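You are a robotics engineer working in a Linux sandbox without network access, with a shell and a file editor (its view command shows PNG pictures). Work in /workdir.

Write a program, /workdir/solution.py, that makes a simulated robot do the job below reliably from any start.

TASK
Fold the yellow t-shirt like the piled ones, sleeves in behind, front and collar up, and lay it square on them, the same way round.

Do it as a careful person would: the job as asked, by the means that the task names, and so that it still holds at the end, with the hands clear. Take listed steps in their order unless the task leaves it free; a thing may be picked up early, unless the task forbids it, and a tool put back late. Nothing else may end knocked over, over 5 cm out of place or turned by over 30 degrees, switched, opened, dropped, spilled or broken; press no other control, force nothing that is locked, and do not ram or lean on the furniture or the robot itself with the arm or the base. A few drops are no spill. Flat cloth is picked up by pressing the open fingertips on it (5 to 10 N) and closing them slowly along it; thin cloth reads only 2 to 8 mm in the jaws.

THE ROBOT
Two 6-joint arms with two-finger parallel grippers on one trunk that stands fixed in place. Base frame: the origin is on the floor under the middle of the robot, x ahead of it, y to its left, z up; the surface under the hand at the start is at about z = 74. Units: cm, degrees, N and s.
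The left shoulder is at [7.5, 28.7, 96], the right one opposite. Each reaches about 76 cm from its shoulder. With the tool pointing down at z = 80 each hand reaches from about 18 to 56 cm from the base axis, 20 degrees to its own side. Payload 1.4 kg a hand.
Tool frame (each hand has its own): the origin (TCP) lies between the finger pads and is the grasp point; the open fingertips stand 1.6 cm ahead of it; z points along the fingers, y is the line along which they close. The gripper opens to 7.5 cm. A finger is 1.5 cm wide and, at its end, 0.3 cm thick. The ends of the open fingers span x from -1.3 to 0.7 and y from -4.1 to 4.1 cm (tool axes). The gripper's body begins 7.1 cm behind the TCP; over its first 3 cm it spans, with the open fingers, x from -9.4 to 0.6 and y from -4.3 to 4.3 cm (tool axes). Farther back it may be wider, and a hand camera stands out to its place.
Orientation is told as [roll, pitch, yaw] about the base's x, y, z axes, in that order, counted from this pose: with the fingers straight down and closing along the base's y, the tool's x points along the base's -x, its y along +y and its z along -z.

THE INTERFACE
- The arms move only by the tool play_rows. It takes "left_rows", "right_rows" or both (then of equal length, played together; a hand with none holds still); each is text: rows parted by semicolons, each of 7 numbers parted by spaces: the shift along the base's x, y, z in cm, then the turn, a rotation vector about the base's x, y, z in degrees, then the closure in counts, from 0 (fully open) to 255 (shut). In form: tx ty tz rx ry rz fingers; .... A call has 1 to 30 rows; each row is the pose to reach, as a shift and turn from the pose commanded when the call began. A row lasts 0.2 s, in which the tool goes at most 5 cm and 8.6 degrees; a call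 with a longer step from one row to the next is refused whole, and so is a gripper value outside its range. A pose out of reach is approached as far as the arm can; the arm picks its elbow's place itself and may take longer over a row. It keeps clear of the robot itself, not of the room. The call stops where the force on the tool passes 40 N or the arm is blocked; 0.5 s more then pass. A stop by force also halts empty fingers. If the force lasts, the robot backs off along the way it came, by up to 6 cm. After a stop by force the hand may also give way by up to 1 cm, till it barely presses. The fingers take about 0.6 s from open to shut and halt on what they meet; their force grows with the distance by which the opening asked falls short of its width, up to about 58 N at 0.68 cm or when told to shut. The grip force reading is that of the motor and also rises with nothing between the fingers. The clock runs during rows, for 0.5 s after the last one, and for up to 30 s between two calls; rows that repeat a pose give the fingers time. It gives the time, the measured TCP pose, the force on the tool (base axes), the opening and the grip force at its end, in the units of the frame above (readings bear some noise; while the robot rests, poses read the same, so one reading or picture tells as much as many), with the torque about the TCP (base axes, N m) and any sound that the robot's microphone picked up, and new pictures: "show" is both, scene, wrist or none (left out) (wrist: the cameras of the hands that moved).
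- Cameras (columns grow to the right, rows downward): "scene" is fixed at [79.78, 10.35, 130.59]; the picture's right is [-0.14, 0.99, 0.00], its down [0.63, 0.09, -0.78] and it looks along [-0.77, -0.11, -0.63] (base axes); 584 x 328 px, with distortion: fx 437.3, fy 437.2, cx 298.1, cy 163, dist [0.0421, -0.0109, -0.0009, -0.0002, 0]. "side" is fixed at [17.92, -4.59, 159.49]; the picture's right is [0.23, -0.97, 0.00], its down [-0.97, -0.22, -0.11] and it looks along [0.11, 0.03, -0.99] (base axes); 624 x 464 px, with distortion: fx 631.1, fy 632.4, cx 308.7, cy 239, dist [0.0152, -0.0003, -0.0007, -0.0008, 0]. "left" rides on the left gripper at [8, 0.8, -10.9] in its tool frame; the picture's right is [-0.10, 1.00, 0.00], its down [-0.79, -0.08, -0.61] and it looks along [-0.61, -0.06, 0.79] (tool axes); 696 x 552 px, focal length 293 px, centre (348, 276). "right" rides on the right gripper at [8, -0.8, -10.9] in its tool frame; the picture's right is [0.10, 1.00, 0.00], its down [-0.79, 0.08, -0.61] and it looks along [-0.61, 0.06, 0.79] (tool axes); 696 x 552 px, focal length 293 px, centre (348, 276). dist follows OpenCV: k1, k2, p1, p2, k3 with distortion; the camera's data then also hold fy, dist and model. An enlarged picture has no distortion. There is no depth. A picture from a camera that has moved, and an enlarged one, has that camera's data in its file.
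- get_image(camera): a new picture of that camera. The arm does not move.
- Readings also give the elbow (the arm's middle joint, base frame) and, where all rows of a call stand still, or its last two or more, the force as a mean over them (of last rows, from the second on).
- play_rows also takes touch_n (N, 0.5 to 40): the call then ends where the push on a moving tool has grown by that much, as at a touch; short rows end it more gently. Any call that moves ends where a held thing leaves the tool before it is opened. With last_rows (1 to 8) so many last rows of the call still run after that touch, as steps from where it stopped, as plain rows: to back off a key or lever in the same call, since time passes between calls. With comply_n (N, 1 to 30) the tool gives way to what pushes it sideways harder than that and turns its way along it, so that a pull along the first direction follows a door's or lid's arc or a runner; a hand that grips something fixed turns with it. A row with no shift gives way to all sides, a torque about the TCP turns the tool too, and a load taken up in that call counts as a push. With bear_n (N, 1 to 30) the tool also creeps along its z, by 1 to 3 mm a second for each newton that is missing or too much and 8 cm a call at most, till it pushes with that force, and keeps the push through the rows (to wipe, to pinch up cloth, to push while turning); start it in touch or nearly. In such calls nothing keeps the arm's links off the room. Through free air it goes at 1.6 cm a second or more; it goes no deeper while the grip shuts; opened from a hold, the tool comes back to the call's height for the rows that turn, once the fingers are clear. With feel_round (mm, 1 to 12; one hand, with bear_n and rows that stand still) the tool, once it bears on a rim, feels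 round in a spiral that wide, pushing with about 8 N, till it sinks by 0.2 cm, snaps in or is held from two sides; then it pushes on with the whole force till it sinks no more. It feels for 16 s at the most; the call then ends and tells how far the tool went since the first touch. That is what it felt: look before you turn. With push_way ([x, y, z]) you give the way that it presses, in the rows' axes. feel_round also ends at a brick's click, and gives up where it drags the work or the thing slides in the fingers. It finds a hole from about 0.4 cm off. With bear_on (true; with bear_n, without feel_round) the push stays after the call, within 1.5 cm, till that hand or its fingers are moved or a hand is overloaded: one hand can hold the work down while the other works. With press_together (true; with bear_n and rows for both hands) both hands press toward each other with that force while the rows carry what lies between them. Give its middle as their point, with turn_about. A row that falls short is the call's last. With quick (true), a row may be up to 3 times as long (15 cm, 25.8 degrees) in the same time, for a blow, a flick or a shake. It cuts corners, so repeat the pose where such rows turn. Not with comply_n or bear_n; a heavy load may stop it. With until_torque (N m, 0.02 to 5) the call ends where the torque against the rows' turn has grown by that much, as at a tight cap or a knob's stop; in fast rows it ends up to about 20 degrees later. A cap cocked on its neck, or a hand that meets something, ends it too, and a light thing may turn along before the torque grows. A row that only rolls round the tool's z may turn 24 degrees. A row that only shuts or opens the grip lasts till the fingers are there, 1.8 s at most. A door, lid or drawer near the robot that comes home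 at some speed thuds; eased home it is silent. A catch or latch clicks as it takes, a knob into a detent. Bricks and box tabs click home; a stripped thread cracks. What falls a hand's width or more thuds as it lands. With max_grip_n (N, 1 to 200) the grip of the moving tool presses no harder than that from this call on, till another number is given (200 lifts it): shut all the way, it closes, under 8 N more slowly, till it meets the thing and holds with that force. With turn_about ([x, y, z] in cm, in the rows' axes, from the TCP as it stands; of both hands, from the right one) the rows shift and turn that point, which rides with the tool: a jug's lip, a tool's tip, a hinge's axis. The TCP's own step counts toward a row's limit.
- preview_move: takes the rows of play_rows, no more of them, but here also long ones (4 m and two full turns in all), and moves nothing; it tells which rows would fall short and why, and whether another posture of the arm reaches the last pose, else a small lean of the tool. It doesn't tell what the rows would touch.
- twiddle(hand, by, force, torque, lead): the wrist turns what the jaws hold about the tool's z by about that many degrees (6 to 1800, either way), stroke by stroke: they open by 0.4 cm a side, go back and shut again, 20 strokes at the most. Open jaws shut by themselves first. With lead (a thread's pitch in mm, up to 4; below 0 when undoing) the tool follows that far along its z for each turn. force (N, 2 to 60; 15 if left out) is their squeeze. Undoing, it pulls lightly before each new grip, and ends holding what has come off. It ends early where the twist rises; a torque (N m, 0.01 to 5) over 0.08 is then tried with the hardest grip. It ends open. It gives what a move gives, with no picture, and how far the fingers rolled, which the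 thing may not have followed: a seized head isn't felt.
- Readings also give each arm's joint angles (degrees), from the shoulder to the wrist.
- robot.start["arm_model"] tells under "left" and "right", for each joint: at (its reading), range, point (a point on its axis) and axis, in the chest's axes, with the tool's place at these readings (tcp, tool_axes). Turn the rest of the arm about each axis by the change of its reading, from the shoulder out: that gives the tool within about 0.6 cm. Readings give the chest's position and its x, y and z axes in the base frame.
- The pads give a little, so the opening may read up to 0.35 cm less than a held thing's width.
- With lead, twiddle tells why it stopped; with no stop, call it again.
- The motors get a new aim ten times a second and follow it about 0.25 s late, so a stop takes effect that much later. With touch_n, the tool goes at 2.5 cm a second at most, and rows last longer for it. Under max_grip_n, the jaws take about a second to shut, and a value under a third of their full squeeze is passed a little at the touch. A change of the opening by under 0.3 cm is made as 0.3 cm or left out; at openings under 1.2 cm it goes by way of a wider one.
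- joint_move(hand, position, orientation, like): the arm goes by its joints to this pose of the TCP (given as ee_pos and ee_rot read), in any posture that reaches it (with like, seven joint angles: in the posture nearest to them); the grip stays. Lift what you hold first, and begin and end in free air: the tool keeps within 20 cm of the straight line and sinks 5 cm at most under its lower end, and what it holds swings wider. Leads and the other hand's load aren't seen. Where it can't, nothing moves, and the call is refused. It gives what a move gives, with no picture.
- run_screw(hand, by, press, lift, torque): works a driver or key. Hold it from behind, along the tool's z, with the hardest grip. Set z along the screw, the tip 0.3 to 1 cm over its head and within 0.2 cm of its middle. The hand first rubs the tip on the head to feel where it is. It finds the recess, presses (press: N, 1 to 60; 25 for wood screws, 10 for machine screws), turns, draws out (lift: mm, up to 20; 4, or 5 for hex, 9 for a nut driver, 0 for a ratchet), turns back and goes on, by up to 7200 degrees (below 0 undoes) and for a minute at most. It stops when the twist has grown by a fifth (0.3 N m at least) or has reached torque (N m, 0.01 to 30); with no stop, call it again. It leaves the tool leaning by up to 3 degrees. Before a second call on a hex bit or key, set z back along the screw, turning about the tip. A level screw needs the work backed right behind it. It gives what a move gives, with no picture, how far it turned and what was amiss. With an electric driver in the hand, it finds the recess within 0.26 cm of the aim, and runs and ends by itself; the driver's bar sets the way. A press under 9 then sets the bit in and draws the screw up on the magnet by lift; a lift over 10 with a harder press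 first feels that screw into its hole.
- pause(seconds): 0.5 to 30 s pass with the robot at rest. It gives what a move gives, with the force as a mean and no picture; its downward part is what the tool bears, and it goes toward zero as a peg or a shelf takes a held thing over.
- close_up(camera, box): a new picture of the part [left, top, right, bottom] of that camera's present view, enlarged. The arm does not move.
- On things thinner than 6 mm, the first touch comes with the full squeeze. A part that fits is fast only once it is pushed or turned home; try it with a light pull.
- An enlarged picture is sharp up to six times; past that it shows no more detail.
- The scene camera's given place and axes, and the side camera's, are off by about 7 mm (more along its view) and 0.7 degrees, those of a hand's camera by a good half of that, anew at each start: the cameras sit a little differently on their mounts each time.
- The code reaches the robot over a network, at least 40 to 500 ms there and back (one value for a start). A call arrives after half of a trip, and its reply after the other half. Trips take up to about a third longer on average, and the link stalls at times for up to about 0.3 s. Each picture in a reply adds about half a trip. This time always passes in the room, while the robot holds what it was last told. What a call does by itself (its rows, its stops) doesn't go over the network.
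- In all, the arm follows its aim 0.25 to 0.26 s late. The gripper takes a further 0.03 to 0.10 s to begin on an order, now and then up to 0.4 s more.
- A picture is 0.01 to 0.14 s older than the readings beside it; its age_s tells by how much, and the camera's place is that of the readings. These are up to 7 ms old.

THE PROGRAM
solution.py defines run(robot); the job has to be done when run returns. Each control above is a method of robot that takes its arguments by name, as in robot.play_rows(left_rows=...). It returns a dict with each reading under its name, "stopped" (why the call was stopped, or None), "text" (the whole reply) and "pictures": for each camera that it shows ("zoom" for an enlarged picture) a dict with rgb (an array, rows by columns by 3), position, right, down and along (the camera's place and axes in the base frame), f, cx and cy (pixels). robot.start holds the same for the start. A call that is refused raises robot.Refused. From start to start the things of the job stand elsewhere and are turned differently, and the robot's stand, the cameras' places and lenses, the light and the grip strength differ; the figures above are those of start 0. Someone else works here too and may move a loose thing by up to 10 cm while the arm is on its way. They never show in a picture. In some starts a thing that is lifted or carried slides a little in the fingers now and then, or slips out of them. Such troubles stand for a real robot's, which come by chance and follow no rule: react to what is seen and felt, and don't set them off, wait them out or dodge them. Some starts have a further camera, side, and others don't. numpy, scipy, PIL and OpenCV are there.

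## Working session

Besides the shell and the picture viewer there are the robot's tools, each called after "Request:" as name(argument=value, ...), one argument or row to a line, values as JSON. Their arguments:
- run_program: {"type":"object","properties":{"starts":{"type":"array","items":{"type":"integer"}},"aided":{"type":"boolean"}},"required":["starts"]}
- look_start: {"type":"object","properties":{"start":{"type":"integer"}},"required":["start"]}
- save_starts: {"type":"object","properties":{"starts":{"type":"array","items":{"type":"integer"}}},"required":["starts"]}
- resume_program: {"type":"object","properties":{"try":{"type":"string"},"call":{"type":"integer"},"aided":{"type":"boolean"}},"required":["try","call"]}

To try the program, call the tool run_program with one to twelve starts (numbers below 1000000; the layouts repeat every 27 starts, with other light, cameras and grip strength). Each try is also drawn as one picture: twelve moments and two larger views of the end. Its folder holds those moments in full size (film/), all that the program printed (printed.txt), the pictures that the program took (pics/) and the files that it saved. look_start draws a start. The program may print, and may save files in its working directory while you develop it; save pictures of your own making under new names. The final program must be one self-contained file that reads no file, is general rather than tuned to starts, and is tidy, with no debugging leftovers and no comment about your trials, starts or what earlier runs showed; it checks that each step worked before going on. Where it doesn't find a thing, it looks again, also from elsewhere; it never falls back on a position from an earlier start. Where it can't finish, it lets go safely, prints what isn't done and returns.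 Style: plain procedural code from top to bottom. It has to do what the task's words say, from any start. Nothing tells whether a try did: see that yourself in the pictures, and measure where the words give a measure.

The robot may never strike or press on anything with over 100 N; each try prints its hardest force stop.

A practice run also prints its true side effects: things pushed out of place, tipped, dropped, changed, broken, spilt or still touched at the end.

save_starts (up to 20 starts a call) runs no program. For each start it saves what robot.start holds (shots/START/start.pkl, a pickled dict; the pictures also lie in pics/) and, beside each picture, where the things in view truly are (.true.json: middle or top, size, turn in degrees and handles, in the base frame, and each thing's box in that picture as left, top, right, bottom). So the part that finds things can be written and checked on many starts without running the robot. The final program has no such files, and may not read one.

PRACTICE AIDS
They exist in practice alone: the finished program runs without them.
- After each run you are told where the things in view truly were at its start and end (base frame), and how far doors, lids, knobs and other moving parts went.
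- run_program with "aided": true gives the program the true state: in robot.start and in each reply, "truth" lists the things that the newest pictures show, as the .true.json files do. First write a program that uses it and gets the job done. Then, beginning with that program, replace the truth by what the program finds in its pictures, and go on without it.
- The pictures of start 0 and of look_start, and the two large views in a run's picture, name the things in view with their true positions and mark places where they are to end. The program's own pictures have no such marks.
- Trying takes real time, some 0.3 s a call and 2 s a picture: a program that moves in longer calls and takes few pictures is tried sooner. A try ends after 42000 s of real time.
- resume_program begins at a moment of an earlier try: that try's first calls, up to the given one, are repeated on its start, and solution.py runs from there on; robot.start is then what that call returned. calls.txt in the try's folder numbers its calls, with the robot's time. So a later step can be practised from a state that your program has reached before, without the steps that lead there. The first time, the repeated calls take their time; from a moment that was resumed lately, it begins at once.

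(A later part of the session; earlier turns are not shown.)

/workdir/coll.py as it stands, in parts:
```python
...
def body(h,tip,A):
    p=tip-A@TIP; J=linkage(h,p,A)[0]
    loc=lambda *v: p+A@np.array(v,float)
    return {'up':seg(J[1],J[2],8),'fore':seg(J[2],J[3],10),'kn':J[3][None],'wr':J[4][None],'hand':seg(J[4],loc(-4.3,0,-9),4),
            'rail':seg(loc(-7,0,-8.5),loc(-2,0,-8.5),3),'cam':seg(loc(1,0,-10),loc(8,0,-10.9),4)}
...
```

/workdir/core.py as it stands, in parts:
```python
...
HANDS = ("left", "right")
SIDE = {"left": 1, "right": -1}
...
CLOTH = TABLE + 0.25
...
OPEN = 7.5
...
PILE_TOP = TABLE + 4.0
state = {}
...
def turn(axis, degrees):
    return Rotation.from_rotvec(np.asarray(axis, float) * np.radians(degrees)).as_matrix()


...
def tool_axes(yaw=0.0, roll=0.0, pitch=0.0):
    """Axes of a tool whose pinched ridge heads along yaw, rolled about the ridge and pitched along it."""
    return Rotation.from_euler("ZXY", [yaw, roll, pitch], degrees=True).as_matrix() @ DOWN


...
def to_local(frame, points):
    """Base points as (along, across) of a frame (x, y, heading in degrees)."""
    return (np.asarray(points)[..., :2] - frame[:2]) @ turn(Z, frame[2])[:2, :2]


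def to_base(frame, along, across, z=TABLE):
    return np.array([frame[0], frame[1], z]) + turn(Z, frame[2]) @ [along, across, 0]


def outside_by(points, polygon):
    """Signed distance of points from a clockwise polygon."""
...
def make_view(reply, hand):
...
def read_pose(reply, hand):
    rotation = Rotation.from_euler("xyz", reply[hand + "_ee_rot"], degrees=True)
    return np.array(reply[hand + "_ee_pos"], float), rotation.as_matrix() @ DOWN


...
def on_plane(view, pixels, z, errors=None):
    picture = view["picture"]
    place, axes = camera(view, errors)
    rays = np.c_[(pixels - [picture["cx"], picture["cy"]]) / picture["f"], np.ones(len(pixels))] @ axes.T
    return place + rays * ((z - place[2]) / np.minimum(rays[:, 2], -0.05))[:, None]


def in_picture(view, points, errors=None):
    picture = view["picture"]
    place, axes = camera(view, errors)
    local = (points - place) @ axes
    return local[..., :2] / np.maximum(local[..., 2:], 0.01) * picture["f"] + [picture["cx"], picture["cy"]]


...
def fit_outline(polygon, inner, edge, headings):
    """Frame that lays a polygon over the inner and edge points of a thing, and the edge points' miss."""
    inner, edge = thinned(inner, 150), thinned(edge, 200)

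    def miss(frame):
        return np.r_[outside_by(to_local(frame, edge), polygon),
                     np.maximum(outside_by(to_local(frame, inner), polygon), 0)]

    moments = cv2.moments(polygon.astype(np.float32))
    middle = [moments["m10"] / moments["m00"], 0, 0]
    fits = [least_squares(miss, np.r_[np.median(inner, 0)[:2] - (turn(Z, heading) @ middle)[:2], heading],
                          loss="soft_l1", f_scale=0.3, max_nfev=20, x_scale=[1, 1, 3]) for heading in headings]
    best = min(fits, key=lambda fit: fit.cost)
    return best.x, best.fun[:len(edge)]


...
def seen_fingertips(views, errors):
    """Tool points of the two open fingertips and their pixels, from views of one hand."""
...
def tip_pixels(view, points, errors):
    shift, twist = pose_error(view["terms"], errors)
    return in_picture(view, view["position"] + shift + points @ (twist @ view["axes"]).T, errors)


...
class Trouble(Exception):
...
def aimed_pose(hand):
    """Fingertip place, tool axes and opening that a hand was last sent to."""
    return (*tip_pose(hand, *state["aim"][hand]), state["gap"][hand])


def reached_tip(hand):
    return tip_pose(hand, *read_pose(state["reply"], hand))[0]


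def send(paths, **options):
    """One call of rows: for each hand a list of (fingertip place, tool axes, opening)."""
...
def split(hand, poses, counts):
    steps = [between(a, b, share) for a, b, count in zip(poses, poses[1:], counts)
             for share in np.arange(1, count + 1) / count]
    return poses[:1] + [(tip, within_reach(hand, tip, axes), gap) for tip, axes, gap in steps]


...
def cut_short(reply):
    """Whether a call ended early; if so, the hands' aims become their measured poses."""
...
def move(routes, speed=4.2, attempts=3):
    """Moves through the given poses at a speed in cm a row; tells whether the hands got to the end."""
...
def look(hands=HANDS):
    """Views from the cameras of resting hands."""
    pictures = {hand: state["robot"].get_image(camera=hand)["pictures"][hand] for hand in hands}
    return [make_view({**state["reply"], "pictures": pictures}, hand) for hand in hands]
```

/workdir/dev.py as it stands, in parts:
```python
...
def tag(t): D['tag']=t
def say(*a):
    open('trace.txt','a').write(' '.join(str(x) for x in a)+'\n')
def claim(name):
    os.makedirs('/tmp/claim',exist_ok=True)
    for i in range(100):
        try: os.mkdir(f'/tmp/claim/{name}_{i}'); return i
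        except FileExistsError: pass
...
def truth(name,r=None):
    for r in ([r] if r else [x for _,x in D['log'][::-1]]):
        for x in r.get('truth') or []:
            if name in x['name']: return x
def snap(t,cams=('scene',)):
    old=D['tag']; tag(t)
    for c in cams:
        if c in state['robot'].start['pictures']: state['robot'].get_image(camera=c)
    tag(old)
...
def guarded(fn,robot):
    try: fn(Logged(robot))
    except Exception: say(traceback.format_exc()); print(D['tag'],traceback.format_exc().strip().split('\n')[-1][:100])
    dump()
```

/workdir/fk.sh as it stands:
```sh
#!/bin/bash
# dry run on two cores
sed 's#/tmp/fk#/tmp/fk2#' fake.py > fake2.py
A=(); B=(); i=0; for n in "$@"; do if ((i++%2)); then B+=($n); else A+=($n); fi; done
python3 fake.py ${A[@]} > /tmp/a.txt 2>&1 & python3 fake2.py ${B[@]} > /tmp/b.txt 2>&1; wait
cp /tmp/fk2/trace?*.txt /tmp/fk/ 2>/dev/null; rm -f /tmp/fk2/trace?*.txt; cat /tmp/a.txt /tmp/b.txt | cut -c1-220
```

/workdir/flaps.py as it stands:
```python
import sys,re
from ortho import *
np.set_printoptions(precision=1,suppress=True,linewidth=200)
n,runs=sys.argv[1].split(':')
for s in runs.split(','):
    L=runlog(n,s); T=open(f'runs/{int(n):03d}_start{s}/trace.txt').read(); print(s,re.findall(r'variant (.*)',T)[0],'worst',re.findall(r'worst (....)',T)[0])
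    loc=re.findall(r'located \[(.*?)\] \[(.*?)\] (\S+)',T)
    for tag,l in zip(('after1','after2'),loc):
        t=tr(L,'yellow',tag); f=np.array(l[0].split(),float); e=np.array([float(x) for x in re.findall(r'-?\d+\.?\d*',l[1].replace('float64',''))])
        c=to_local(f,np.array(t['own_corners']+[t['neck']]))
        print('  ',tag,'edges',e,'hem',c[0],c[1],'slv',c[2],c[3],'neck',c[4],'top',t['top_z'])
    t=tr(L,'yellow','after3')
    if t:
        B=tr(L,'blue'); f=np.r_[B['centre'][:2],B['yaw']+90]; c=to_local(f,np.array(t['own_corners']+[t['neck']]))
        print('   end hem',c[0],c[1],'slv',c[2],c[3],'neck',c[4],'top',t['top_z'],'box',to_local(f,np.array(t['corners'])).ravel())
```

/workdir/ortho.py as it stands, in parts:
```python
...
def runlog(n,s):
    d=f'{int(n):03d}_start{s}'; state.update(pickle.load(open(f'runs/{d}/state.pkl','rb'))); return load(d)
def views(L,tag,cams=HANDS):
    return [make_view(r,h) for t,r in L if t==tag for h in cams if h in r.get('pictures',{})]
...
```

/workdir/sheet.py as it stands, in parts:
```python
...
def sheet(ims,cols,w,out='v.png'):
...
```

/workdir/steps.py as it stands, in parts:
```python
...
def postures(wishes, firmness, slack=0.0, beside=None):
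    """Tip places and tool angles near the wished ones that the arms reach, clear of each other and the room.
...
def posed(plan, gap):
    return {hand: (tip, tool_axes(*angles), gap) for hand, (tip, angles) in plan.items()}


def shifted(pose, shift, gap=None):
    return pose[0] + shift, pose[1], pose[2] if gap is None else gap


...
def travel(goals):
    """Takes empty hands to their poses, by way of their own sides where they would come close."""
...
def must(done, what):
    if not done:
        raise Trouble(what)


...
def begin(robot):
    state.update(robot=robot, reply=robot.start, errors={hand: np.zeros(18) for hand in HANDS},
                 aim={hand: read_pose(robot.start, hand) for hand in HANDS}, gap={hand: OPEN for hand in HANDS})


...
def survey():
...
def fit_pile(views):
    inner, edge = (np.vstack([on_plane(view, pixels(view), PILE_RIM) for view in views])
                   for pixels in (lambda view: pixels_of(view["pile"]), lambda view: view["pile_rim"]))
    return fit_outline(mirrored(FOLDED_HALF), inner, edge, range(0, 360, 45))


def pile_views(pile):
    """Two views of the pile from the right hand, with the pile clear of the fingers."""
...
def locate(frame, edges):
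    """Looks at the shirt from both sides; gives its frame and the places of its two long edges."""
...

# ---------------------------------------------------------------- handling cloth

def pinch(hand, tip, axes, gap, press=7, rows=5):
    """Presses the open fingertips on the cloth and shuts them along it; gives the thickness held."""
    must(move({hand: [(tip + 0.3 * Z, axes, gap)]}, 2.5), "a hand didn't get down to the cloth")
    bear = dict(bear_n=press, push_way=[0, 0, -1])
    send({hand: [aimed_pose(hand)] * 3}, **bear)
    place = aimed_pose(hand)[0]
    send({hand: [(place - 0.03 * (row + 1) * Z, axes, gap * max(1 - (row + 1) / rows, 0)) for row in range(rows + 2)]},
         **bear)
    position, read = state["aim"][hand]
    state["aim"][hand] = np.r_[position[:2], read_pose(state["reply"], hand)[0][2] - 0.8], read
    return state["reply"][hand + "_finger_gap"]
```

View /workdir/v2.png

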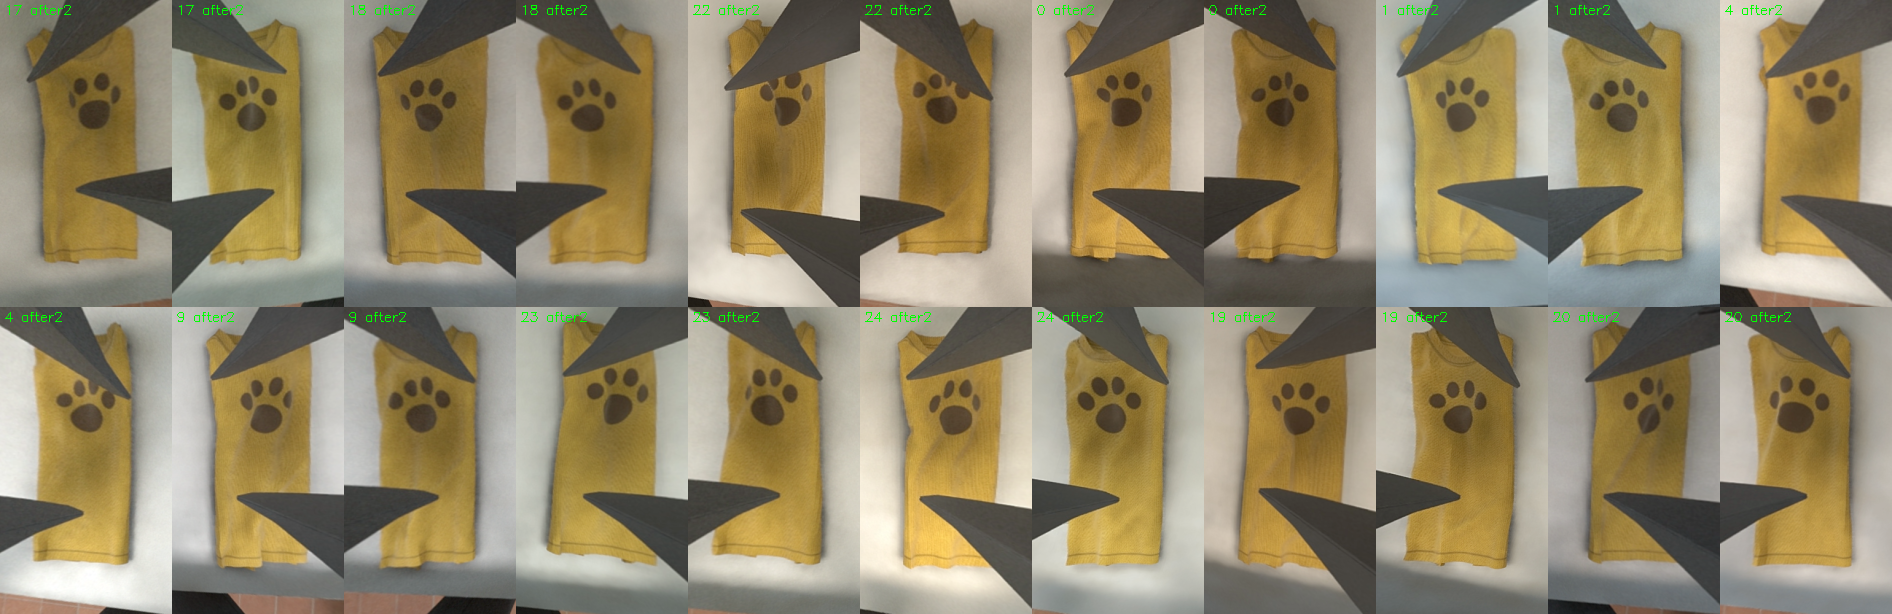

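View /workdir/v.png

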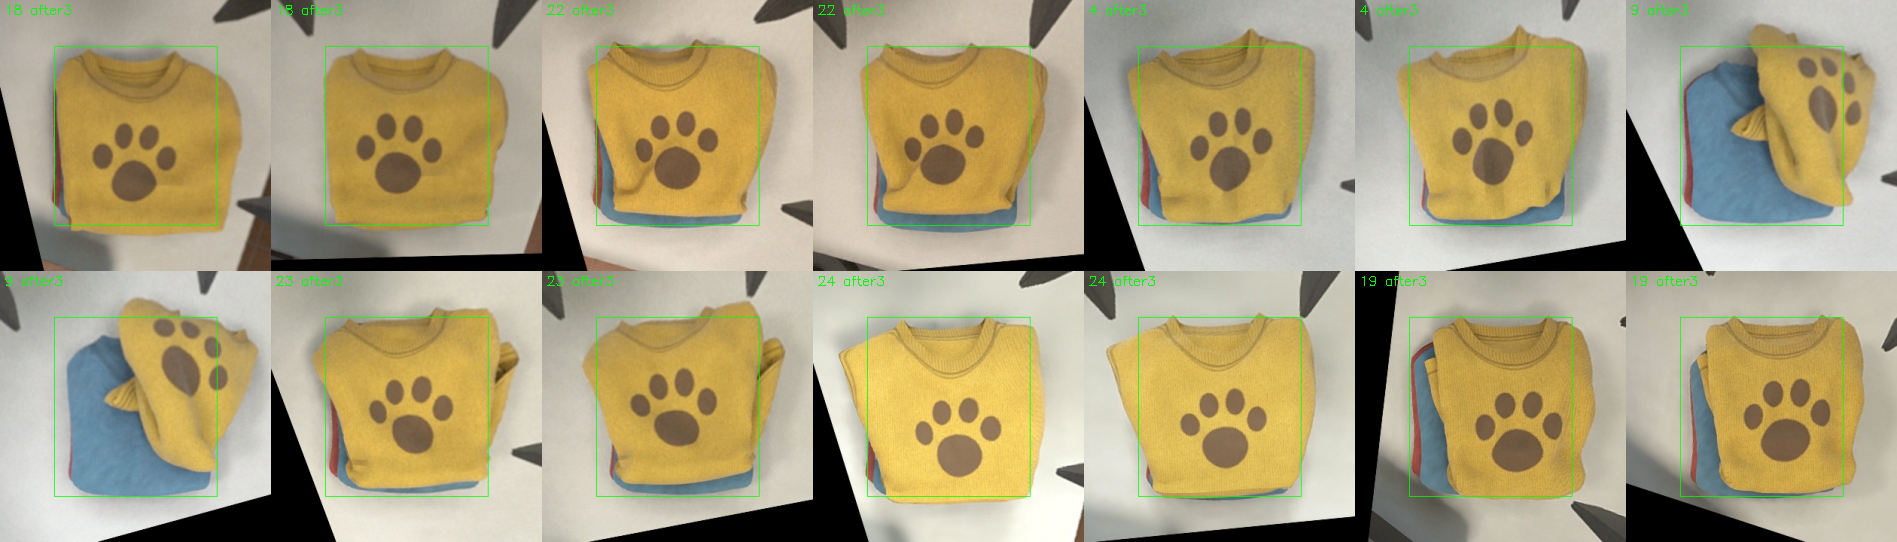

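```bash
cd /workdir; for s in 17 18 22 0 1 4 9 23 24 19 20; do echo $s $(grep -h '^variant' runs/010_start$s/trace.txt) $(grep -h '^held' runs/010_start$s/trace.txt|tail -1) $(grep -h '^located' runs/010_start$s/trace.txt | tail -1 | sed 's/np.float64//g' | grep -o '(.*)' | tr -d '(),' | awk '{printf "edges %.1f %.1f",$1,$2}') worst $(grep -o 'worst ....' runs/010_start$s/trace.txt) ; done; grep -A2 '\[\(pinch3\|apex3\|over3\|laid3\)\] play' runs/010_start9/trace.txt | grep -v '^--' | tail -17 | cut -c1-150; grep -l 'left the\|slid' runs/0{09,10}*/trace.txt; for s in 18 19; do grep -A2 '\[\(apex3\|over3\|laid3\)\] play' runs/010_start$s/trace.txt | grep -v '^--\|^#' | cut -c1-150; done
```

```text
17 variant 1 (7.2, 8.4, 0.6, 6, 13.5, 0.65, 7.3, 6, 1.5, 0, 2) held 0.09 0.64 edges -6.6 9.0 worst worst 0.10
18 variant 6 (7.8, 8.4, 0, 6, 13.5, 1, 5.5, 4.5, 1.5, 0, 0) held 0.6 0.52 edges -7.0 9.6 worst worst 0.08
22 variant 5 (7.8, 8.4, 0, 3, 13.5, 1, 7.3, 6, 0, 20, 0) held 0.5 1.3 edges -6.9 7.8 worst worst 0.12
0 variant 8 (7.2, 7.8, 1.2, 6, 14.5, 0.65, 5.5, 6, 0, 0, 4) held 0.4 0.52 edges -6.8 8.5 worst worst 0.07
1 variant 4 (7.8, 8.4, 0, 6, 14.5, 0.65, 5.5, 6, 1.5, 20, 0) held 0.4 0.5 edges -6.7 10.6 worst worst 0.09
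4 variant 0 (7.2, 8.4, 0.6, 3, 14.5, 1, 5.5, 6, 0, 0, 2) held 0.42 0.2 edges -8.1 7.7 worst worst 0.12
9 variant 11 (7.8, 8.8, 0, 4.5, 14, 0.65, 7.3, 6.8, 1, 30, 2) held 0.0 0.42 edges -6.5 8.4 worst worst 0.09
23 variant 9 (7.2, 7.8, 1.2, 3, 14, 1, 7.3, 6, 1.5, 20, 4) held 0.46 0.67 edges -7.4 8.2 worst worst 0.11
24 variant 10 (7.2, 7.8, 0, 4.5, 14, 0.65, 4, 6, 2.5, 0, 2) held 0.19 0.23 edges -6.6 8.5 worst worst 0.12
19 variant 3 (7.2, 8.4, 0.6, 6, 14.5, 1, 7.3, 4.5, 0, 20, 2) held 0.8 0.77 edges -8.0 8.0 worst worst 0.09
20 variant 7 (7.8, 8.4, 0, 3, 14.5, 0.65, 7.3, 4.5, 0, 0, 0) held 0.65 0.78 edges -6.7 7.6 worst worst 0.19
    r tip=[38.59 -7.97 78.75] rot=[-1.6, 23.1, -86.6] F=[-0.5, -0.6, 2.1] gap=7.42 g=0.1
#57 [pinch3] play_rows n=4 t=106.5 real=1351
    r tip=[38.71 -6.89 74.95] rot=[-1.6, 23.0, -86.9] F=[0.6, 0.4, 0.0] gap=7.33 g=0.0
#58 [pinch3] play_rows n=3 t=107.7 real=1399
    r tip=[38.79 -6.69 74.31] rot=[-1.5, 23.6, -86.8] F=[-1.34, -1.27, 3.2] gap=7.33 g=0.0
#59 [pinch3] play_rows n=7 t=116.0 real=1633
    r tip=[38.7  -6.05 74.21] rot=[-2.0, 25.6, -86.8] F=[-2.7, -1.2, 10.1] gap=0.42 g=9.8
held 0.0 0.42
#60 [apex3] play_rows n=12 t=119.0 real=1718
    l tip=[38.65  7.18 97.38] rot=[3.5, -67.4, -91.5] F=[-0.2, -1.0, -1.8] gap=0.0 g=39.3
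    r tip=[39.25 -7.55 96.35] rot=[-1.2, 51.4, -88.3] F=[-0.5, 0.3, -2.1] gap=0.4 g=9.6
#62 [over3] play_rows n=17 t=123.2 real=1854
    l tip=[ 52.51 -26.62  98.31] rot=[25.2, -76.8, -105.9] F=[-6.3, 7.0, 0.3] gap=0.0 g=38.7
    r tip=[ 54.43 -40.91  97.14] rot=[28.5, 35.6, -80.8] F=[-4.9, 5.3, -0.7] gap=0.4 g=9.1
#64 [laid3] play_rows n=15 t=127.2 real=2082
    l tip=[ 33.05 -28.98  80.89] rot=[39.6, -58.3, -120.9] F=[0.3, 0.2, 2.2] gap=0.0 g=39.0
    r tip=[ 35.23 -43.5   80.42] rot=[31.2, 47.0, -62.2] F=[0.3, 1.0, 1.4] gap=0.4 g=8.9
runs/010_start22/trace.txt
    l tip=[43.07  6.12 97.58] rot=[-2.5, -41.5, -86.7] F=[1.0, -0.4, -2.4] gap=0.6 g=44.2
    r tip=[43.33 -3.89 97.34] rot=[6.8, 31.4, -81.2] F=[-0.3, 0.2, -2.4] gap=0.52 g=42.5
    l tip=[ 40.67 -29.41  97.99] rot=[7.4, -59.4, -77.3] F=[-4.1, 7.3, -2.2] gap=0.6 g=43.6
    r tip=[ 44.04 -38.66  97.78] rot=[18.1, 15.4, -67.4] F=[-6.1, 4.4, -3.2] gap=0.52 g=41.8
    l tip=[ 24.24 -35.71  80.96] rot=[14.1, -45.3, -88.4] F=[-2.2, 7.5, 3.6] gap=0.6 g=43.3
    r tip=[ 26.98 -44.84  80.22] rot=[23.9, 24.0, -56.7] F=[-0.8, 2.1, 1.8] gap=0.52 g=41.3
    l tip=[41.6   5.46 96.69] rot=[0.8, -62.6, -80.8] F=[1.9, -0.4, -2.1] gap=0.77 g=19.2
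    r tip=[43.14 -3.35 95.89] rot=[-0.9, 49.2, -80.2] F=[0.5, 0.3, -2.6] gap=0.77 g=22.6
    l tip=[ 39.71 -22.6   97.23] rot=[0.9, -62.6, -52.9] F=[-2.7, 6.4, -0.6] gap=0.77 g=18.7
    r tip=[ 45.59 -29.13  96.49] rot=[24.4, 25.5, -52.4] F=[4.8, -1.2, 0.0] gap=0.77 g=21.8
    l tip=[ 26.1  -35.22  81.24] rot=[7.7, -57.0, -76.5] F=[-1.3, 6.4, 2.6] gap=0.77 g=18.6
    r tip=[ 31.39 -41.44  80.05] rot=[26.7, 37.8, -37.4] F=[-1.8, 2.8, 1.4] gap=0.77 g=21.7
```

```bash
cd /workdir; grep -B3 'left the\|slid' runs/010_start22/trace.txt | cut -c1-260 | head -8;  python3 flaps.py 10:18,22,4,23,19,24 | cut -c1-170; python3 - <<'E'
from ortho import *
L=runlog(10,20); vs=[make_view(L[0][1],h) for h in HANDS]+views(L,'survey')
import re
f=np.array(re.findall(r'frame \[(.*?)\]',open('runs/010_start20/trace.txt').read())[0].split(),float)
ims=[]
for v in vs:
    im=v['picture']['rgb'][:,:,::-1].copy(); P=np.array([to_base(f,a,b,CLOTH) for a,b in state['outline']])
    for p in v['rim'].astype(int): cv2.circle(im,tuple(map(int,p)),1,(255,0,255),-1)
    cv2.polylines(im,[in_picture(v,P).astype(np.int32)],True,(0,255,0),1)
    ims.append((im,v['hand']+' %.2f'%np.median(abs(outside_by(to_local(f,on_plane(v,v['rim'],CLOTH)),state['outline'])))))
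sheet.sheet(ims,4,470); print(state['errors'])
E
```

```text
    r tip=[49.26 -7.79 75.35] rot=[1.8, 26.8, -80.7] F=[-0.2, -0.6, 1.5] gap=7.5 g=0.1
#58 [pinch3] play_rows n=3 t=114.7 real=1596
    r tip=[49.27 -7.71 74.32] rot=[1.5, 27.0, -81.0] F=[-2.55, -0.66, 2.21] gap=7.2 g=0.1
#59 [pinch3] play_rows n=7 t=117.6 real=1679 STOP=stopped in row 4 (right hand): the held thing left the tool; the commanded pose is now the measured one
    r tip=[49.21 -7.58 74.17] rot=[1.0, 28.7, -81.2] F=[0.3, -1.1, 2.4] gap=1.3 g=1.0
    ! stopped in row 4 (right hand): the held thing left the tool; the commanded pose is now the measured one
18 6 (7.8, 8.4, 0, 6, 13.5, 1, 5.5, 4.5, 1.5, 0, 0) worst 0.08
   after1 edges [-6.9 30. ] hem [-0.5 14.4] [0.6 0.4] slv [32.   5.5] [30.2 23.2] neck [37.8  0.1] top 75.9
   after2 edges [-7.   9.6] hem [0.3 1.2] [ 0.7 -2. ] slv [31.3  4.1] [31.2 -2.9] neck [37.5  2.9] top 76.3
   end hem [5.  1.2] [ 5.3 -6.8] slv [ 4.3 -3.1] [ 3.7 -3.1] neck [9.4 0.2] top 82.0 box [ -9.2   7.   -9.   -8.1   7.2 -11.    9.4   7.9]
22 5 (7.8, 8.4, 0, 3, 13.5, 1, 7.3, 6, 0, 20, 0) worst 0.12
   after1 edges [-6.6 30. ] hem [ 0.3 15.2] [1.1 0.4] slv [32.6  6.7] [31.2 23.6] neck [38.3  0.5] top 76.4
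   after2 edges [-6.9  7.8] hem [0.6 2.7] [1.2 0.8] slv [32.4  8. ] [32.2 -0. ] neck [38.   2.1] top 76.7
   end hem [9.9 4.6] [  8.2 -10. ] slv [ 8.8 -2.3] [ 7.  -3.4] neck [10.6  1.9] top 82.6 box [ -7.2   6.9  -7.1  -6.8   9.  -11.4   8.5   9.9]
4 0 (7.2, 8.4, 0.6, 3, 14.5, 1, 5.5, 6, 0, 0, 2) worst 0.12
   after1 edges [-7.4 30. ] hem [ 0.2 15.6] [ 0.2 -1. ] slv [30.2  8.5] [30.9 23.5] neck [37.8  1.1] top 76.4
   after2 edges [-8.1  7.7] hem [0.3 2.4] [0.3 0.3] slv [30.5  8.4] [31.3 -2.2] neck [37.7  0.6] top 76.6
   end hem [6.9 3.4] [ 8.5 -7.7] slv [10.2 -7.1] [ 5.5 -1.7] neck [10.4  1.7] top 81.9 box [ -9.    6.3  -6.7  -6.9   9.2 -10.4   7.5  10.7]
23 9 (7.2, 7.8, 1.2, 3, 14, 1, 7.3, 6, 1.5, 20, 4) worst 0.11
   after1 edges [-7. 30.] hem [-0.2 15.9] [-1.1 -3.4] slv [27.2  9.8] [30.4 23.4] neck [37.1  1.2] top 76.2
   after2 edges [-7.4  8.2] hem [0.  4.3] [-0.8 -3. ] slv [27.3 -3. ] [30.9 -0.1] neck [37.3  1.2] top 77.0
   end hem [7.  6.9] [  7.3 -10.9] slv [ 4.8 -3.8] [ 8.5 -1. ] neck [10.4  1.7] top 81.9 box [ -8.8   6.1  -7.4  -7.3   7.3 -10.9   8.8   9.2]
19 3 (7.2, 8.4, 0.6, 6, 14.5, 1, 7.3, 4.5, 0, 20, 2) worst 0.09
   after1 edges [-6.9 30. ] hem [ 0.3 16. ] [ 0.1 -1.9] slv [29.3  9. ] [31.2 23.2] neck [37.9  0.6] top 76.3
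   after2 edges [-8.  8.] hem [0.1 3.1] [ 0.  -2.5] slv [29.5  6.7] [30.6 -4.8] neck [37.7  1.2] top 76.7
   end hem [7.5 3.9] [ 7.9 -6.7] slv [2.1 0.4] [ 4.  -7.3] neck [ 9.7 -1.7] top 81.9 box [-7.5  5.1 -8.4 -8.8  9.  -9.7  9.5  6. ]
24 10 (7.2, 7.8, 0, 4.5, 14, 0.65, 4, 6, 2.5, 0, 2) worst 0.12
   after1 edges [-6.6 30. ] hem [ 0.1 14.4] [0.8 1.4] slv [32.8  7.6] [30.8 22.9] neck [37.9 -0.2] top 77.0
   after2 edges [-6.6  8.5] hem [0.6 1.5] [1.3 0.3] slv [32.2  3.7] [32.1  1.7] neck [37.7  1.8] top 76.9
   end hem [7.8 8. ] [ 8.  -7.1] slv [ 9.4 -6.1] [5.9 3.1] neck [10.2  0.1] top 81.8 box [ -9.4   6.2  -8.1  -8.2   9.2 -10.2   6.8  12.2]
{'left': array([-0.41, -1.47,  0.54, -0.85, -2.29,  3.92, -0.7 ,  0.09, -0.04, -1.15, -0.45,  0.09, -0.61,  1.39, -0.09,  0.06,  0.45, -0.98]), 'right': array([-0.34, -0.16, -0.46,  3.51,  1.39,  2.63, -0.46,  0.2 , -0.27,  0.77,  0.74, -0.64, -0.1 , -0.02,  0.09,  0.28, -0.31,  0.48])}
```

View /workdir/v.png

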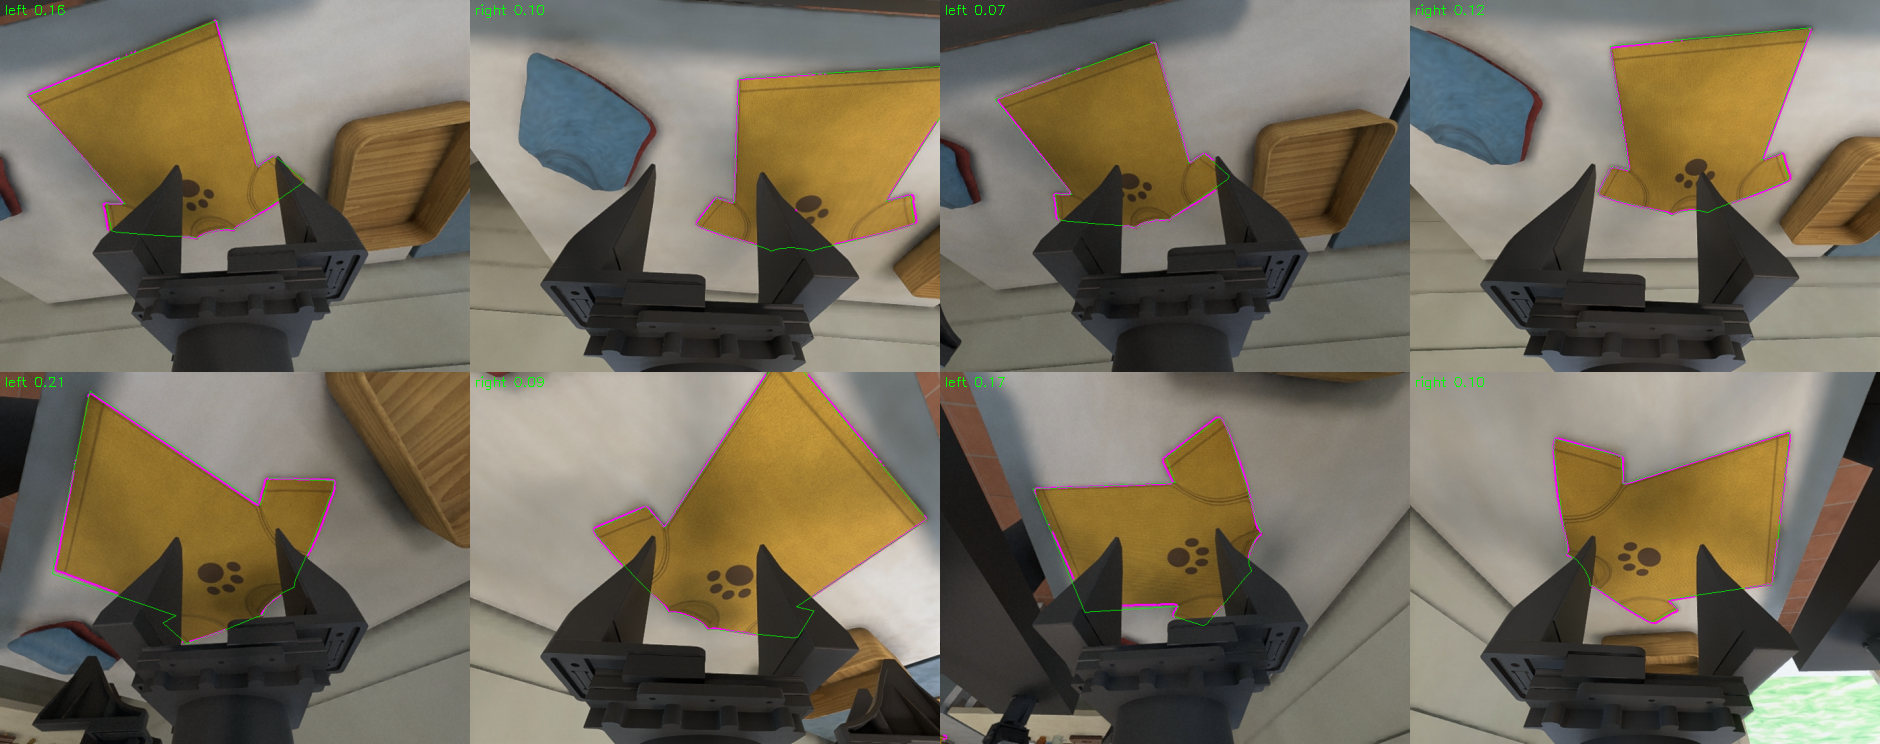

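```bash
cd /workdir; cat > gaps.py <<'E'
import sys,glob
from ortho import *
np.set_printoptions(precision=1,suppress=True,linewidth=200)
for n in sys.argv[1:]:
  for d in sorted(glob.glob(f'runs/{int(n):03d}_*/log.pkl')):
    s=d.split('start')[1].split('/')[0]; L=runlog(n,s); o=''
    for k in '123':
        for h in HANDS:
            g=[r[h+'_finger_gap'] for t,r in L if t[-1:]==k and t[:-1] in('pinch','apex','over','laid') and h+'_finger_gap' in r and r[h+'_finger_gap']<1.5 and not r['pictures']]
            if g and max(g)-g[-1]>.07: o+=f' {k}{h[0]}:{g}'
    vs=[make_view(L[0][1],h) for h in HANDS]+views(L,'survey'); e=[]
    for h in HANDS:
        own=[v for v in vs if v['hand']==h]; P,px=seen_fingertips(own,np.zeros(18)); e+=list((tip_pixels(own[0],P,state['errors'][h])-px).ravel())
    if o or max(map(abs,e))>1.5: print(n,s,np.array(e),o)
E
python3 gaps.py 9 10
```

```text
9 0 [ 0.2 -0.1  0.   0.2  0.1  0.2  0.  -0.3]  3l:[0.7, 0.29, 0.29, 0.29, 0.29, 0.29, 0.29, 0.29, 0.29] 3r:[0.74, 0.7, 0.41, 0.41]
9 19 [ 0.6  0.  -0.4 -0.1  0.1  0.1  0.  -0.3]  3l:[0.66, 0.66, 0.66, 0.66, 0.66, 0.66, 0.66, 0.45, 0.42, 0.42] 3r:[0.66, 0.66, 0.42, 0.38, 0.38]
9 4 [ 0.3 -0.1 -0.3  0.1 -0.2 -0.1  0.2 -0.2]  3l:[0.69, 0.43, 0.43, 0.43, 0.43, 0.43, 0.43, 0.42, 0.43] 3r:[0.66, 0.64, 0.41, 0.39]
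9 9 [-0.2 -0.  -0.  -0.  -0.   0.4  0.1 -0.6]  3l:[0.62, 0.6, 0.6, 0.6, 0.6, 0.6, 0.6, 0.47, 0.47]
10 0 [ 0.2 -0.2  0.   0.3  0.1  0.2  0.  -0.3]  3l:[0.4, 0.4, 0.4, 0.4, 0.4, 0.4, 0.4, 0.34, 0.34, 0.32, 0.32, 0.32, 0.32]
10 22 [ 0.5 -0.3 -0.6  0.4  0.   0.4  0.  -0.3]  3r:[1.3, 0.18, 0.18, 0.18]
10 4 [ 0.3 -0.1 -0.3  0.1 -0.2 -0.1  0.2 -0.3]  1r:[0.55, 0.29, 0.29, 0.29, 0.29, 0.29, 0.29, 0.29]
```

```bash
cd /workdir; python3 - <<'E'
s=open('core.py').read()
s=s.replace("    return best.x, best.fun[:len(edge)]","    return np.r_[best.x[:2], (best.x[2] + 180) % 360 - 180], best.fun[:len(edge)]")
open('core.py','w').write(s)
s=open('steps.py').read()
a=s.index('# ---------------------------------------------------------------- handling cloth')
s=s[:a]+'''# ---------------------------------------------------------------- handling cloth

FOLD_LINES = (7.8, 8.9)
SIDE_GRIPS = (2.8, 34.0)
SIDE_GAP = 4.0
HALF_LINE = 18.9
HALF_GRIPS = {"left": 4.5, "right": -4.0}
HALF_GAP = 7.2
TUCK = 15
STRETCH = 0.5
TRAIL = 2.0
SECOND = (6, 14.3)
LEVEL = 1e3


def note(*a):
    pass


def press(hand, gaps, force):
    """Takes the fingers through some openings while they bear on the cloth."""
    tip, axes, _ = aimed_pose(hand)
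    reply = send({hand: [(tip - 0.03 * row * Z * (len(set(gaps)) > 1), axes, gap) for row, gap in enumerate(gaps, 1)]},
                 bear_n=force, push_way=[0, 0, -1])
    if cut_short(reply):
        return False
    position, read = state["aim"][hand]
    state["aim"][hand] = np.r_[position[:2], read_pose(reply, hand)[0][2] - 0.5], read
    return True


def thickness(hand):
    return state["reply"][hand + "_finger_gap"]


def pinch(hand, pose, wanted):
    """Presses the open fingertips on the cloth and shuts them along it, again if they hold too little."""
    tip, axes, gap = pose
    for attempt in range(3):
        force = 7.5 + 1.2 * attempt
        must(move({hand: [(tip + 0.4 * Z, axes, gap)]}, 2.5), "a hand didn't get down to the cloth")
        for _ in range(3):
            height = reached_tip(hand)[2]
            press(hand, [gap] * 4, force)
            if state["reply"][hand + "_force"][2] > 7 or height - reached_tip(hand)[2] < 0.15:
                break
        if not press(hand, list(np.linspace(gap, 0, 6)[1:]) + [0, 0], force):
            press(hand, [0.3, 0, 0], force)
        note("held", hand, thickness(hand))
        if thickness(hand) >= (wanted if attempt < 1 else 0.6 * wanted):
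            return
        move({hand: [shifted(aimed_pose(hand), 0.1 * Z, gap)]}, 0.1)
        move({hand: [(tip + 2 * Z, axes, gap)]})
    raise Trouble("the cloth wouldn't be pinched")


def other(hand):
    return HANDS[1 - HANDS.index(hand)]


def plan_grips(tips, angles, first, lean):
    """Postures for two pinches: the first hand's alone, then both, with the first one leant aside."""
    wishes = {hand: (tips[hand], angles[hand] + [0, lean * (hand == first), 0]) for hand in HANDS}
    pair, strain = postures(wishes, {first: [0.15, 0.03, 0.04], other(first): [0.15, LEVEL, 0.04]})
    alone, more = postures({first: (tips[first], pair[first][1] * [1, 0, 1])}, {first: [0.15, LEVEL, 0.1]})
    return {"first": first, "pinch": {**pair, **alone}, "aside": pair[first][1], "strain": np.hypot(strain, more)}


def hover(grips, gap):
    first, second = grips["first"], other(grips["first"])
    poses = posed(grips["pinch"], gap)
    must(travel({first: shifted(poses[first], 7 * Z), second: shifted(poses[second], [2, 20 * SIDE[second], 13])}),
         "the hands didn't get over the shirt")


def grasp(grips, gap, wanted):
    first, second = grips["first"], other(grips["first"])
    poses = posed(grips["pinch"], gap)
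    pinch(first, poses[first], wanted)
    must(move({first: [(poses[first][0] + 0.8 * Z, tool_axes(*grips["aside"]), 0)] * 2,
               second: [shifted(poses[second], [1, 10 * SIDE[second], 8]), shifted(poses[second], [0, SIDE[second], 4])]}),
         "the second hand didn't get over the shirt")
    pinch(second, poses[second], wanted)


def follow(route, speed):
    must(move({hand: [poses[hand] for poses in route] for hand in HANDS}, speed), "the hands were stopped")
    must(min(map(thickness, HANDS)) > 0.05, "the shirt slipped from the fingers")


def release():
    poses = {hand: aimed_pose(hand) for hand in HANDS}
    move({hand: [shifted(pose, 0.3 * Z, 2.5), shifted(pose, 1.5 * (Z - pose[1][:, 2]), 3.5)]
          for hand, pose in poses.items()}, 0.8)
    move({hand: [shifted(pose, [1, 4 * SIDE[hand], 11], 4)] for hand, pose in poses.items()})


def plan_side_fold(frame, side, line, height, drag):
    """Grips on a fold line, and the way that lifts the side clear and lays it down under the body."""
    own = "left" if side > 0 else "right"
    angles = {hand: np.array([frame[2], 0, 0]) for hand in HANDS}
    grips = min((plan_grips({hand: to_base(frame, along, side * line, CLOTH) for hand, along in zip(order, SIDE_GRIPS)},
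                            angles, own, -15 * side) for order in (HANDS, HANDS[::-1])), key=lambda plan: plan["strain"])
    outward, inner, end = side * turn(Z, frame[2]) @ Y, -0.9 * height, drag - SIDE_GAP / 2
    route = []
    for out, up, roll in ((-1.5, 4, 12), (inner, height, 8), ((inner + end - 5) / 2, height / 2 + 2.1, 15),
                          (end - 5, 4.2, 25), (end, 0.7, 25)):
        wishes = {hand: (tip + out * outward + up * Z, held - [0, side * roll, 0])
                  for hand, (tip, held) in grips["pinch"].items()}
        plan, strain = postures(wishes, {hand: [0.15, 0.04, 0.1] for hand in HANDS})
        note("way", plan, strain)
        route.append(posed(plan, 0))
    note("grips", grips["pinch"], grips["strain"])
    return grips, route, frame + np.r_[drag * outward[:2], 0]


def plan_half_fold(frame, middle):
    tips = {hand: to_base(frame, HALF_LINE, middle + HALF_GRIPS[hand], CLOTH + 0.6) for hand in HANDS}
    grips = plan_grips(tips, {"left": np.array([frame[2] - 90, 0, -35]), "right": np.array([frame[2] - 90, 0, 20])},
                       "left", 0)
    note("grips", grips["pinch"], grips["strain"])
    return grips


def carried(grips, start, frame, along, z, roll=0, share=1.0):
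    """Poses of the two hands that hold the hanging shirt's fold across a frame."""
    wishes = {hand: (to_base(frame, along, HALF_GRIPS[hand] + SIDE[hand] * share * STRETCH / 2, z),
                     held + [frame[2] - start[2], roll, -SIDE[hand] * share * TUCK])
              for hand, (_, held) in grips["pinch"].items()}
    plan, strain = postures(wishes, {hand: [0.08, 0.06, 0.06] for hand in HANDS}, slack=0.8)
    note("way", plan, strain, plan["left"][0] - wishes["left"][0])
    return posed(plan, 0)
'''
open('steps.py','w').write(s)
E
cat > solution.py <<'E'
import sys; sys.path.insert(0,'/workdir')
import steps
from steps import *
from dev import *
K='F1 F2 vl vr gap tuck stretch trail'.split()
V=[(7.8,9,4.5,4.5,7.2,20,0,2),(7.8,9,4.5,4.5,7.2,0,0,2),(7.8,9,4.5,3,7.2,20,0,2),(7.8,9,4.5,3,7.2,0,1,2),
   (7.8,9,3.3,3.3,7.2,10,0,2),(7.8,9,3.3,3.3,7.2,0,1,0),(7.8,9,4.5,4.5,7.2,35,0,0),(7.8,9,4.5,4.5,6,20,1,0),
   (8.3,9.4,4.5,4.5,7.2,20,0,2),(8.3,9.4,4.5,3.5,7.2,10,1,4),(7.3,9.4,5,3.5,7.2,20,1,2),(7.3,9.4,5,2.5,6,10,0,4)]
def note(t,*a):
    say(t,*[' '.join(f'{h[0]} {p[0]} {p[1]}' for h,p in x.items()) if isinstance(x,dict) else x for x in a])
steps.note=note
def main(robot):
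    k=claim('f'); P=dict(zip(K,V[k%12])); say('variant',k,V[k%12]); print(k,end=' ')
    steps.HALF_GRIPS.update(left=P['vl'],right=-P['vr']); steps.TUCK=P['tuck']; steps.STRETCH=P['stretch']; gap=P['gap']; trail=P['trail']
    begin(robot); tag('survey')
    frame,worst,views=survey(); say('frame',frame,'worst',worst)
    pile,_=fit_pile(views[1::2])
    edges=[-30,30]
    for n,side,line,height,drag in ((1,-1,P['F1'],23.7-P['F1'],np.clip(to_base(frame,20,0)[1]+4,6,13)),(2,1,P['F2'],14.3,6)):
        grips,route,frame=plan_side_fold(frame,side,line,height,drag)
        tag(f'hover{n}'); hover(grips,SIDE_GAP); look([grips['first']])
        tag(f'pinch{n}'); grasp(grips,SIDE_GAP,.2)
        tag(f'apex{n}'); follow(route[:2],3)
        tag(f'laid{n}'); follow(route[2:],2)
        tag(f'open{n}'); release(); edges[side>0]=side*line
        tag(f'after{n}'); frame,edges,m=locate(frame,edges); say('located',frame,edges,m)
    tag('pile'); pile,miss=fit_pile(pile_views(pile))
    B=truth('blue'); say('pile',pile,np.percentile(abs(miss),[50,90]),B['centre'],B['yaw']+90)
    grips=plan_half_fold(frame,sum(edges)/2)
    hang=40.1-HALF_LINE-gap/2; end=-10.5+gap/2; top=PILE_TOP+hang+1.5
    here=np.r_[to_base(frame,HALF_LINE,sum(edges)/2)[:2],frame[2]]; over=np.r_[to_base(pile,end+hang+trail,0)[:2],pile[2]]
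    lift=[carried(grips,frame,here,0,CLOTH+5,0,.3),carried(grips,frame,here,0,top)]
    cross_=[carried(grips,frame,here+a*(over-here),0,top) for a in (.33,.67,1)]
    lay=[carried(grips,frame,pile,end+(hang+trail)*a,PILE_TOP+z,r) for a,z,r in ((.65,.8*hang,4),(.35,.47*hang,10),(.13,4.5,20),(0,2.2,20))]
    tag('hover3'); hover(grips,gap); look(['left'])
    tag('pinch3'); grasp(grips,gap,.42)
    tag('apex3'); follow(lift,2.5); snap('apex3')
    tag('over3'); follow(cross_,2.5); look(['right'])
    tag('laid3'); follow(lay,2)
    tag('open3'); release()
    tag('away'); move({'left':[(np.array([34,5,95.]),tool_axes(-60),OPEN)]})
    tag('after3'); pile_views(pile)
    tag('low'); travel({'right':(to_base(pile,0,8,88),tool_axes(-90+pile[2],0,-40),OPEN)}); look(['right'])
def run(robot): guarded(main,robot)
E
sed -i 's/s.r\[h+._finger_gap.\]=max(.3,/s.r[h+"_finger_gap"]=max(.5,/' fake.py; ./fk.sh $(seq 0 26) | sort -n | grep -v '{}'; for n in 15 11 26; do grep '^grips\|^way' /tmp/fk/trace$n.txt | head -6 | cut -c1-140; done
```

```text
grips l [38.89  2.06 74.85] [-87.84  -0.   -44.47] r [39.18 -5.44 74.85] [-87.84   0.    34.28] 0.7399663525416986
way l [38.89  2.06 79.25] [-87.84  -0.   -50.47] r [39.18 -5.44 79.25] [-87.83  -0.    40.28] 0.00548227199362496 [ 0. -0.  0.]
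way l [38.89  2.06 97.1 ] [-87.84   0.   -64.47] r [39.18 -5.44 97.1 ] [-87.84   0.    54.28] 0.0015820775342505746 [ 0. -0.  0.]
way l [ 42.7  -11.87  97.1 ] [-85.27  -0.   -64.47] r [ 43.32 -19.35  97.1 ] [-85.67   0.48  54.11] 0.061163366527488904 [-0.  0.  0.]
way l [ 46.59 -26.17  97.1 ] [-81.99   0.79 -66.6 ] r [ 47.56 -33.61  97.1 ] [-92.86  14.46  44.48] 1.3587385838892818 [-0.03  0.07  0.  ]
way l [ 48.18 -36.72  97.1 ] [-60.97   7.6  -98.97] r [ 49.48 -44.11  97.1 ] [-94.85  23.14  33.49] 6.3633456268709425 [-2.25  3.47  0.  ]
```

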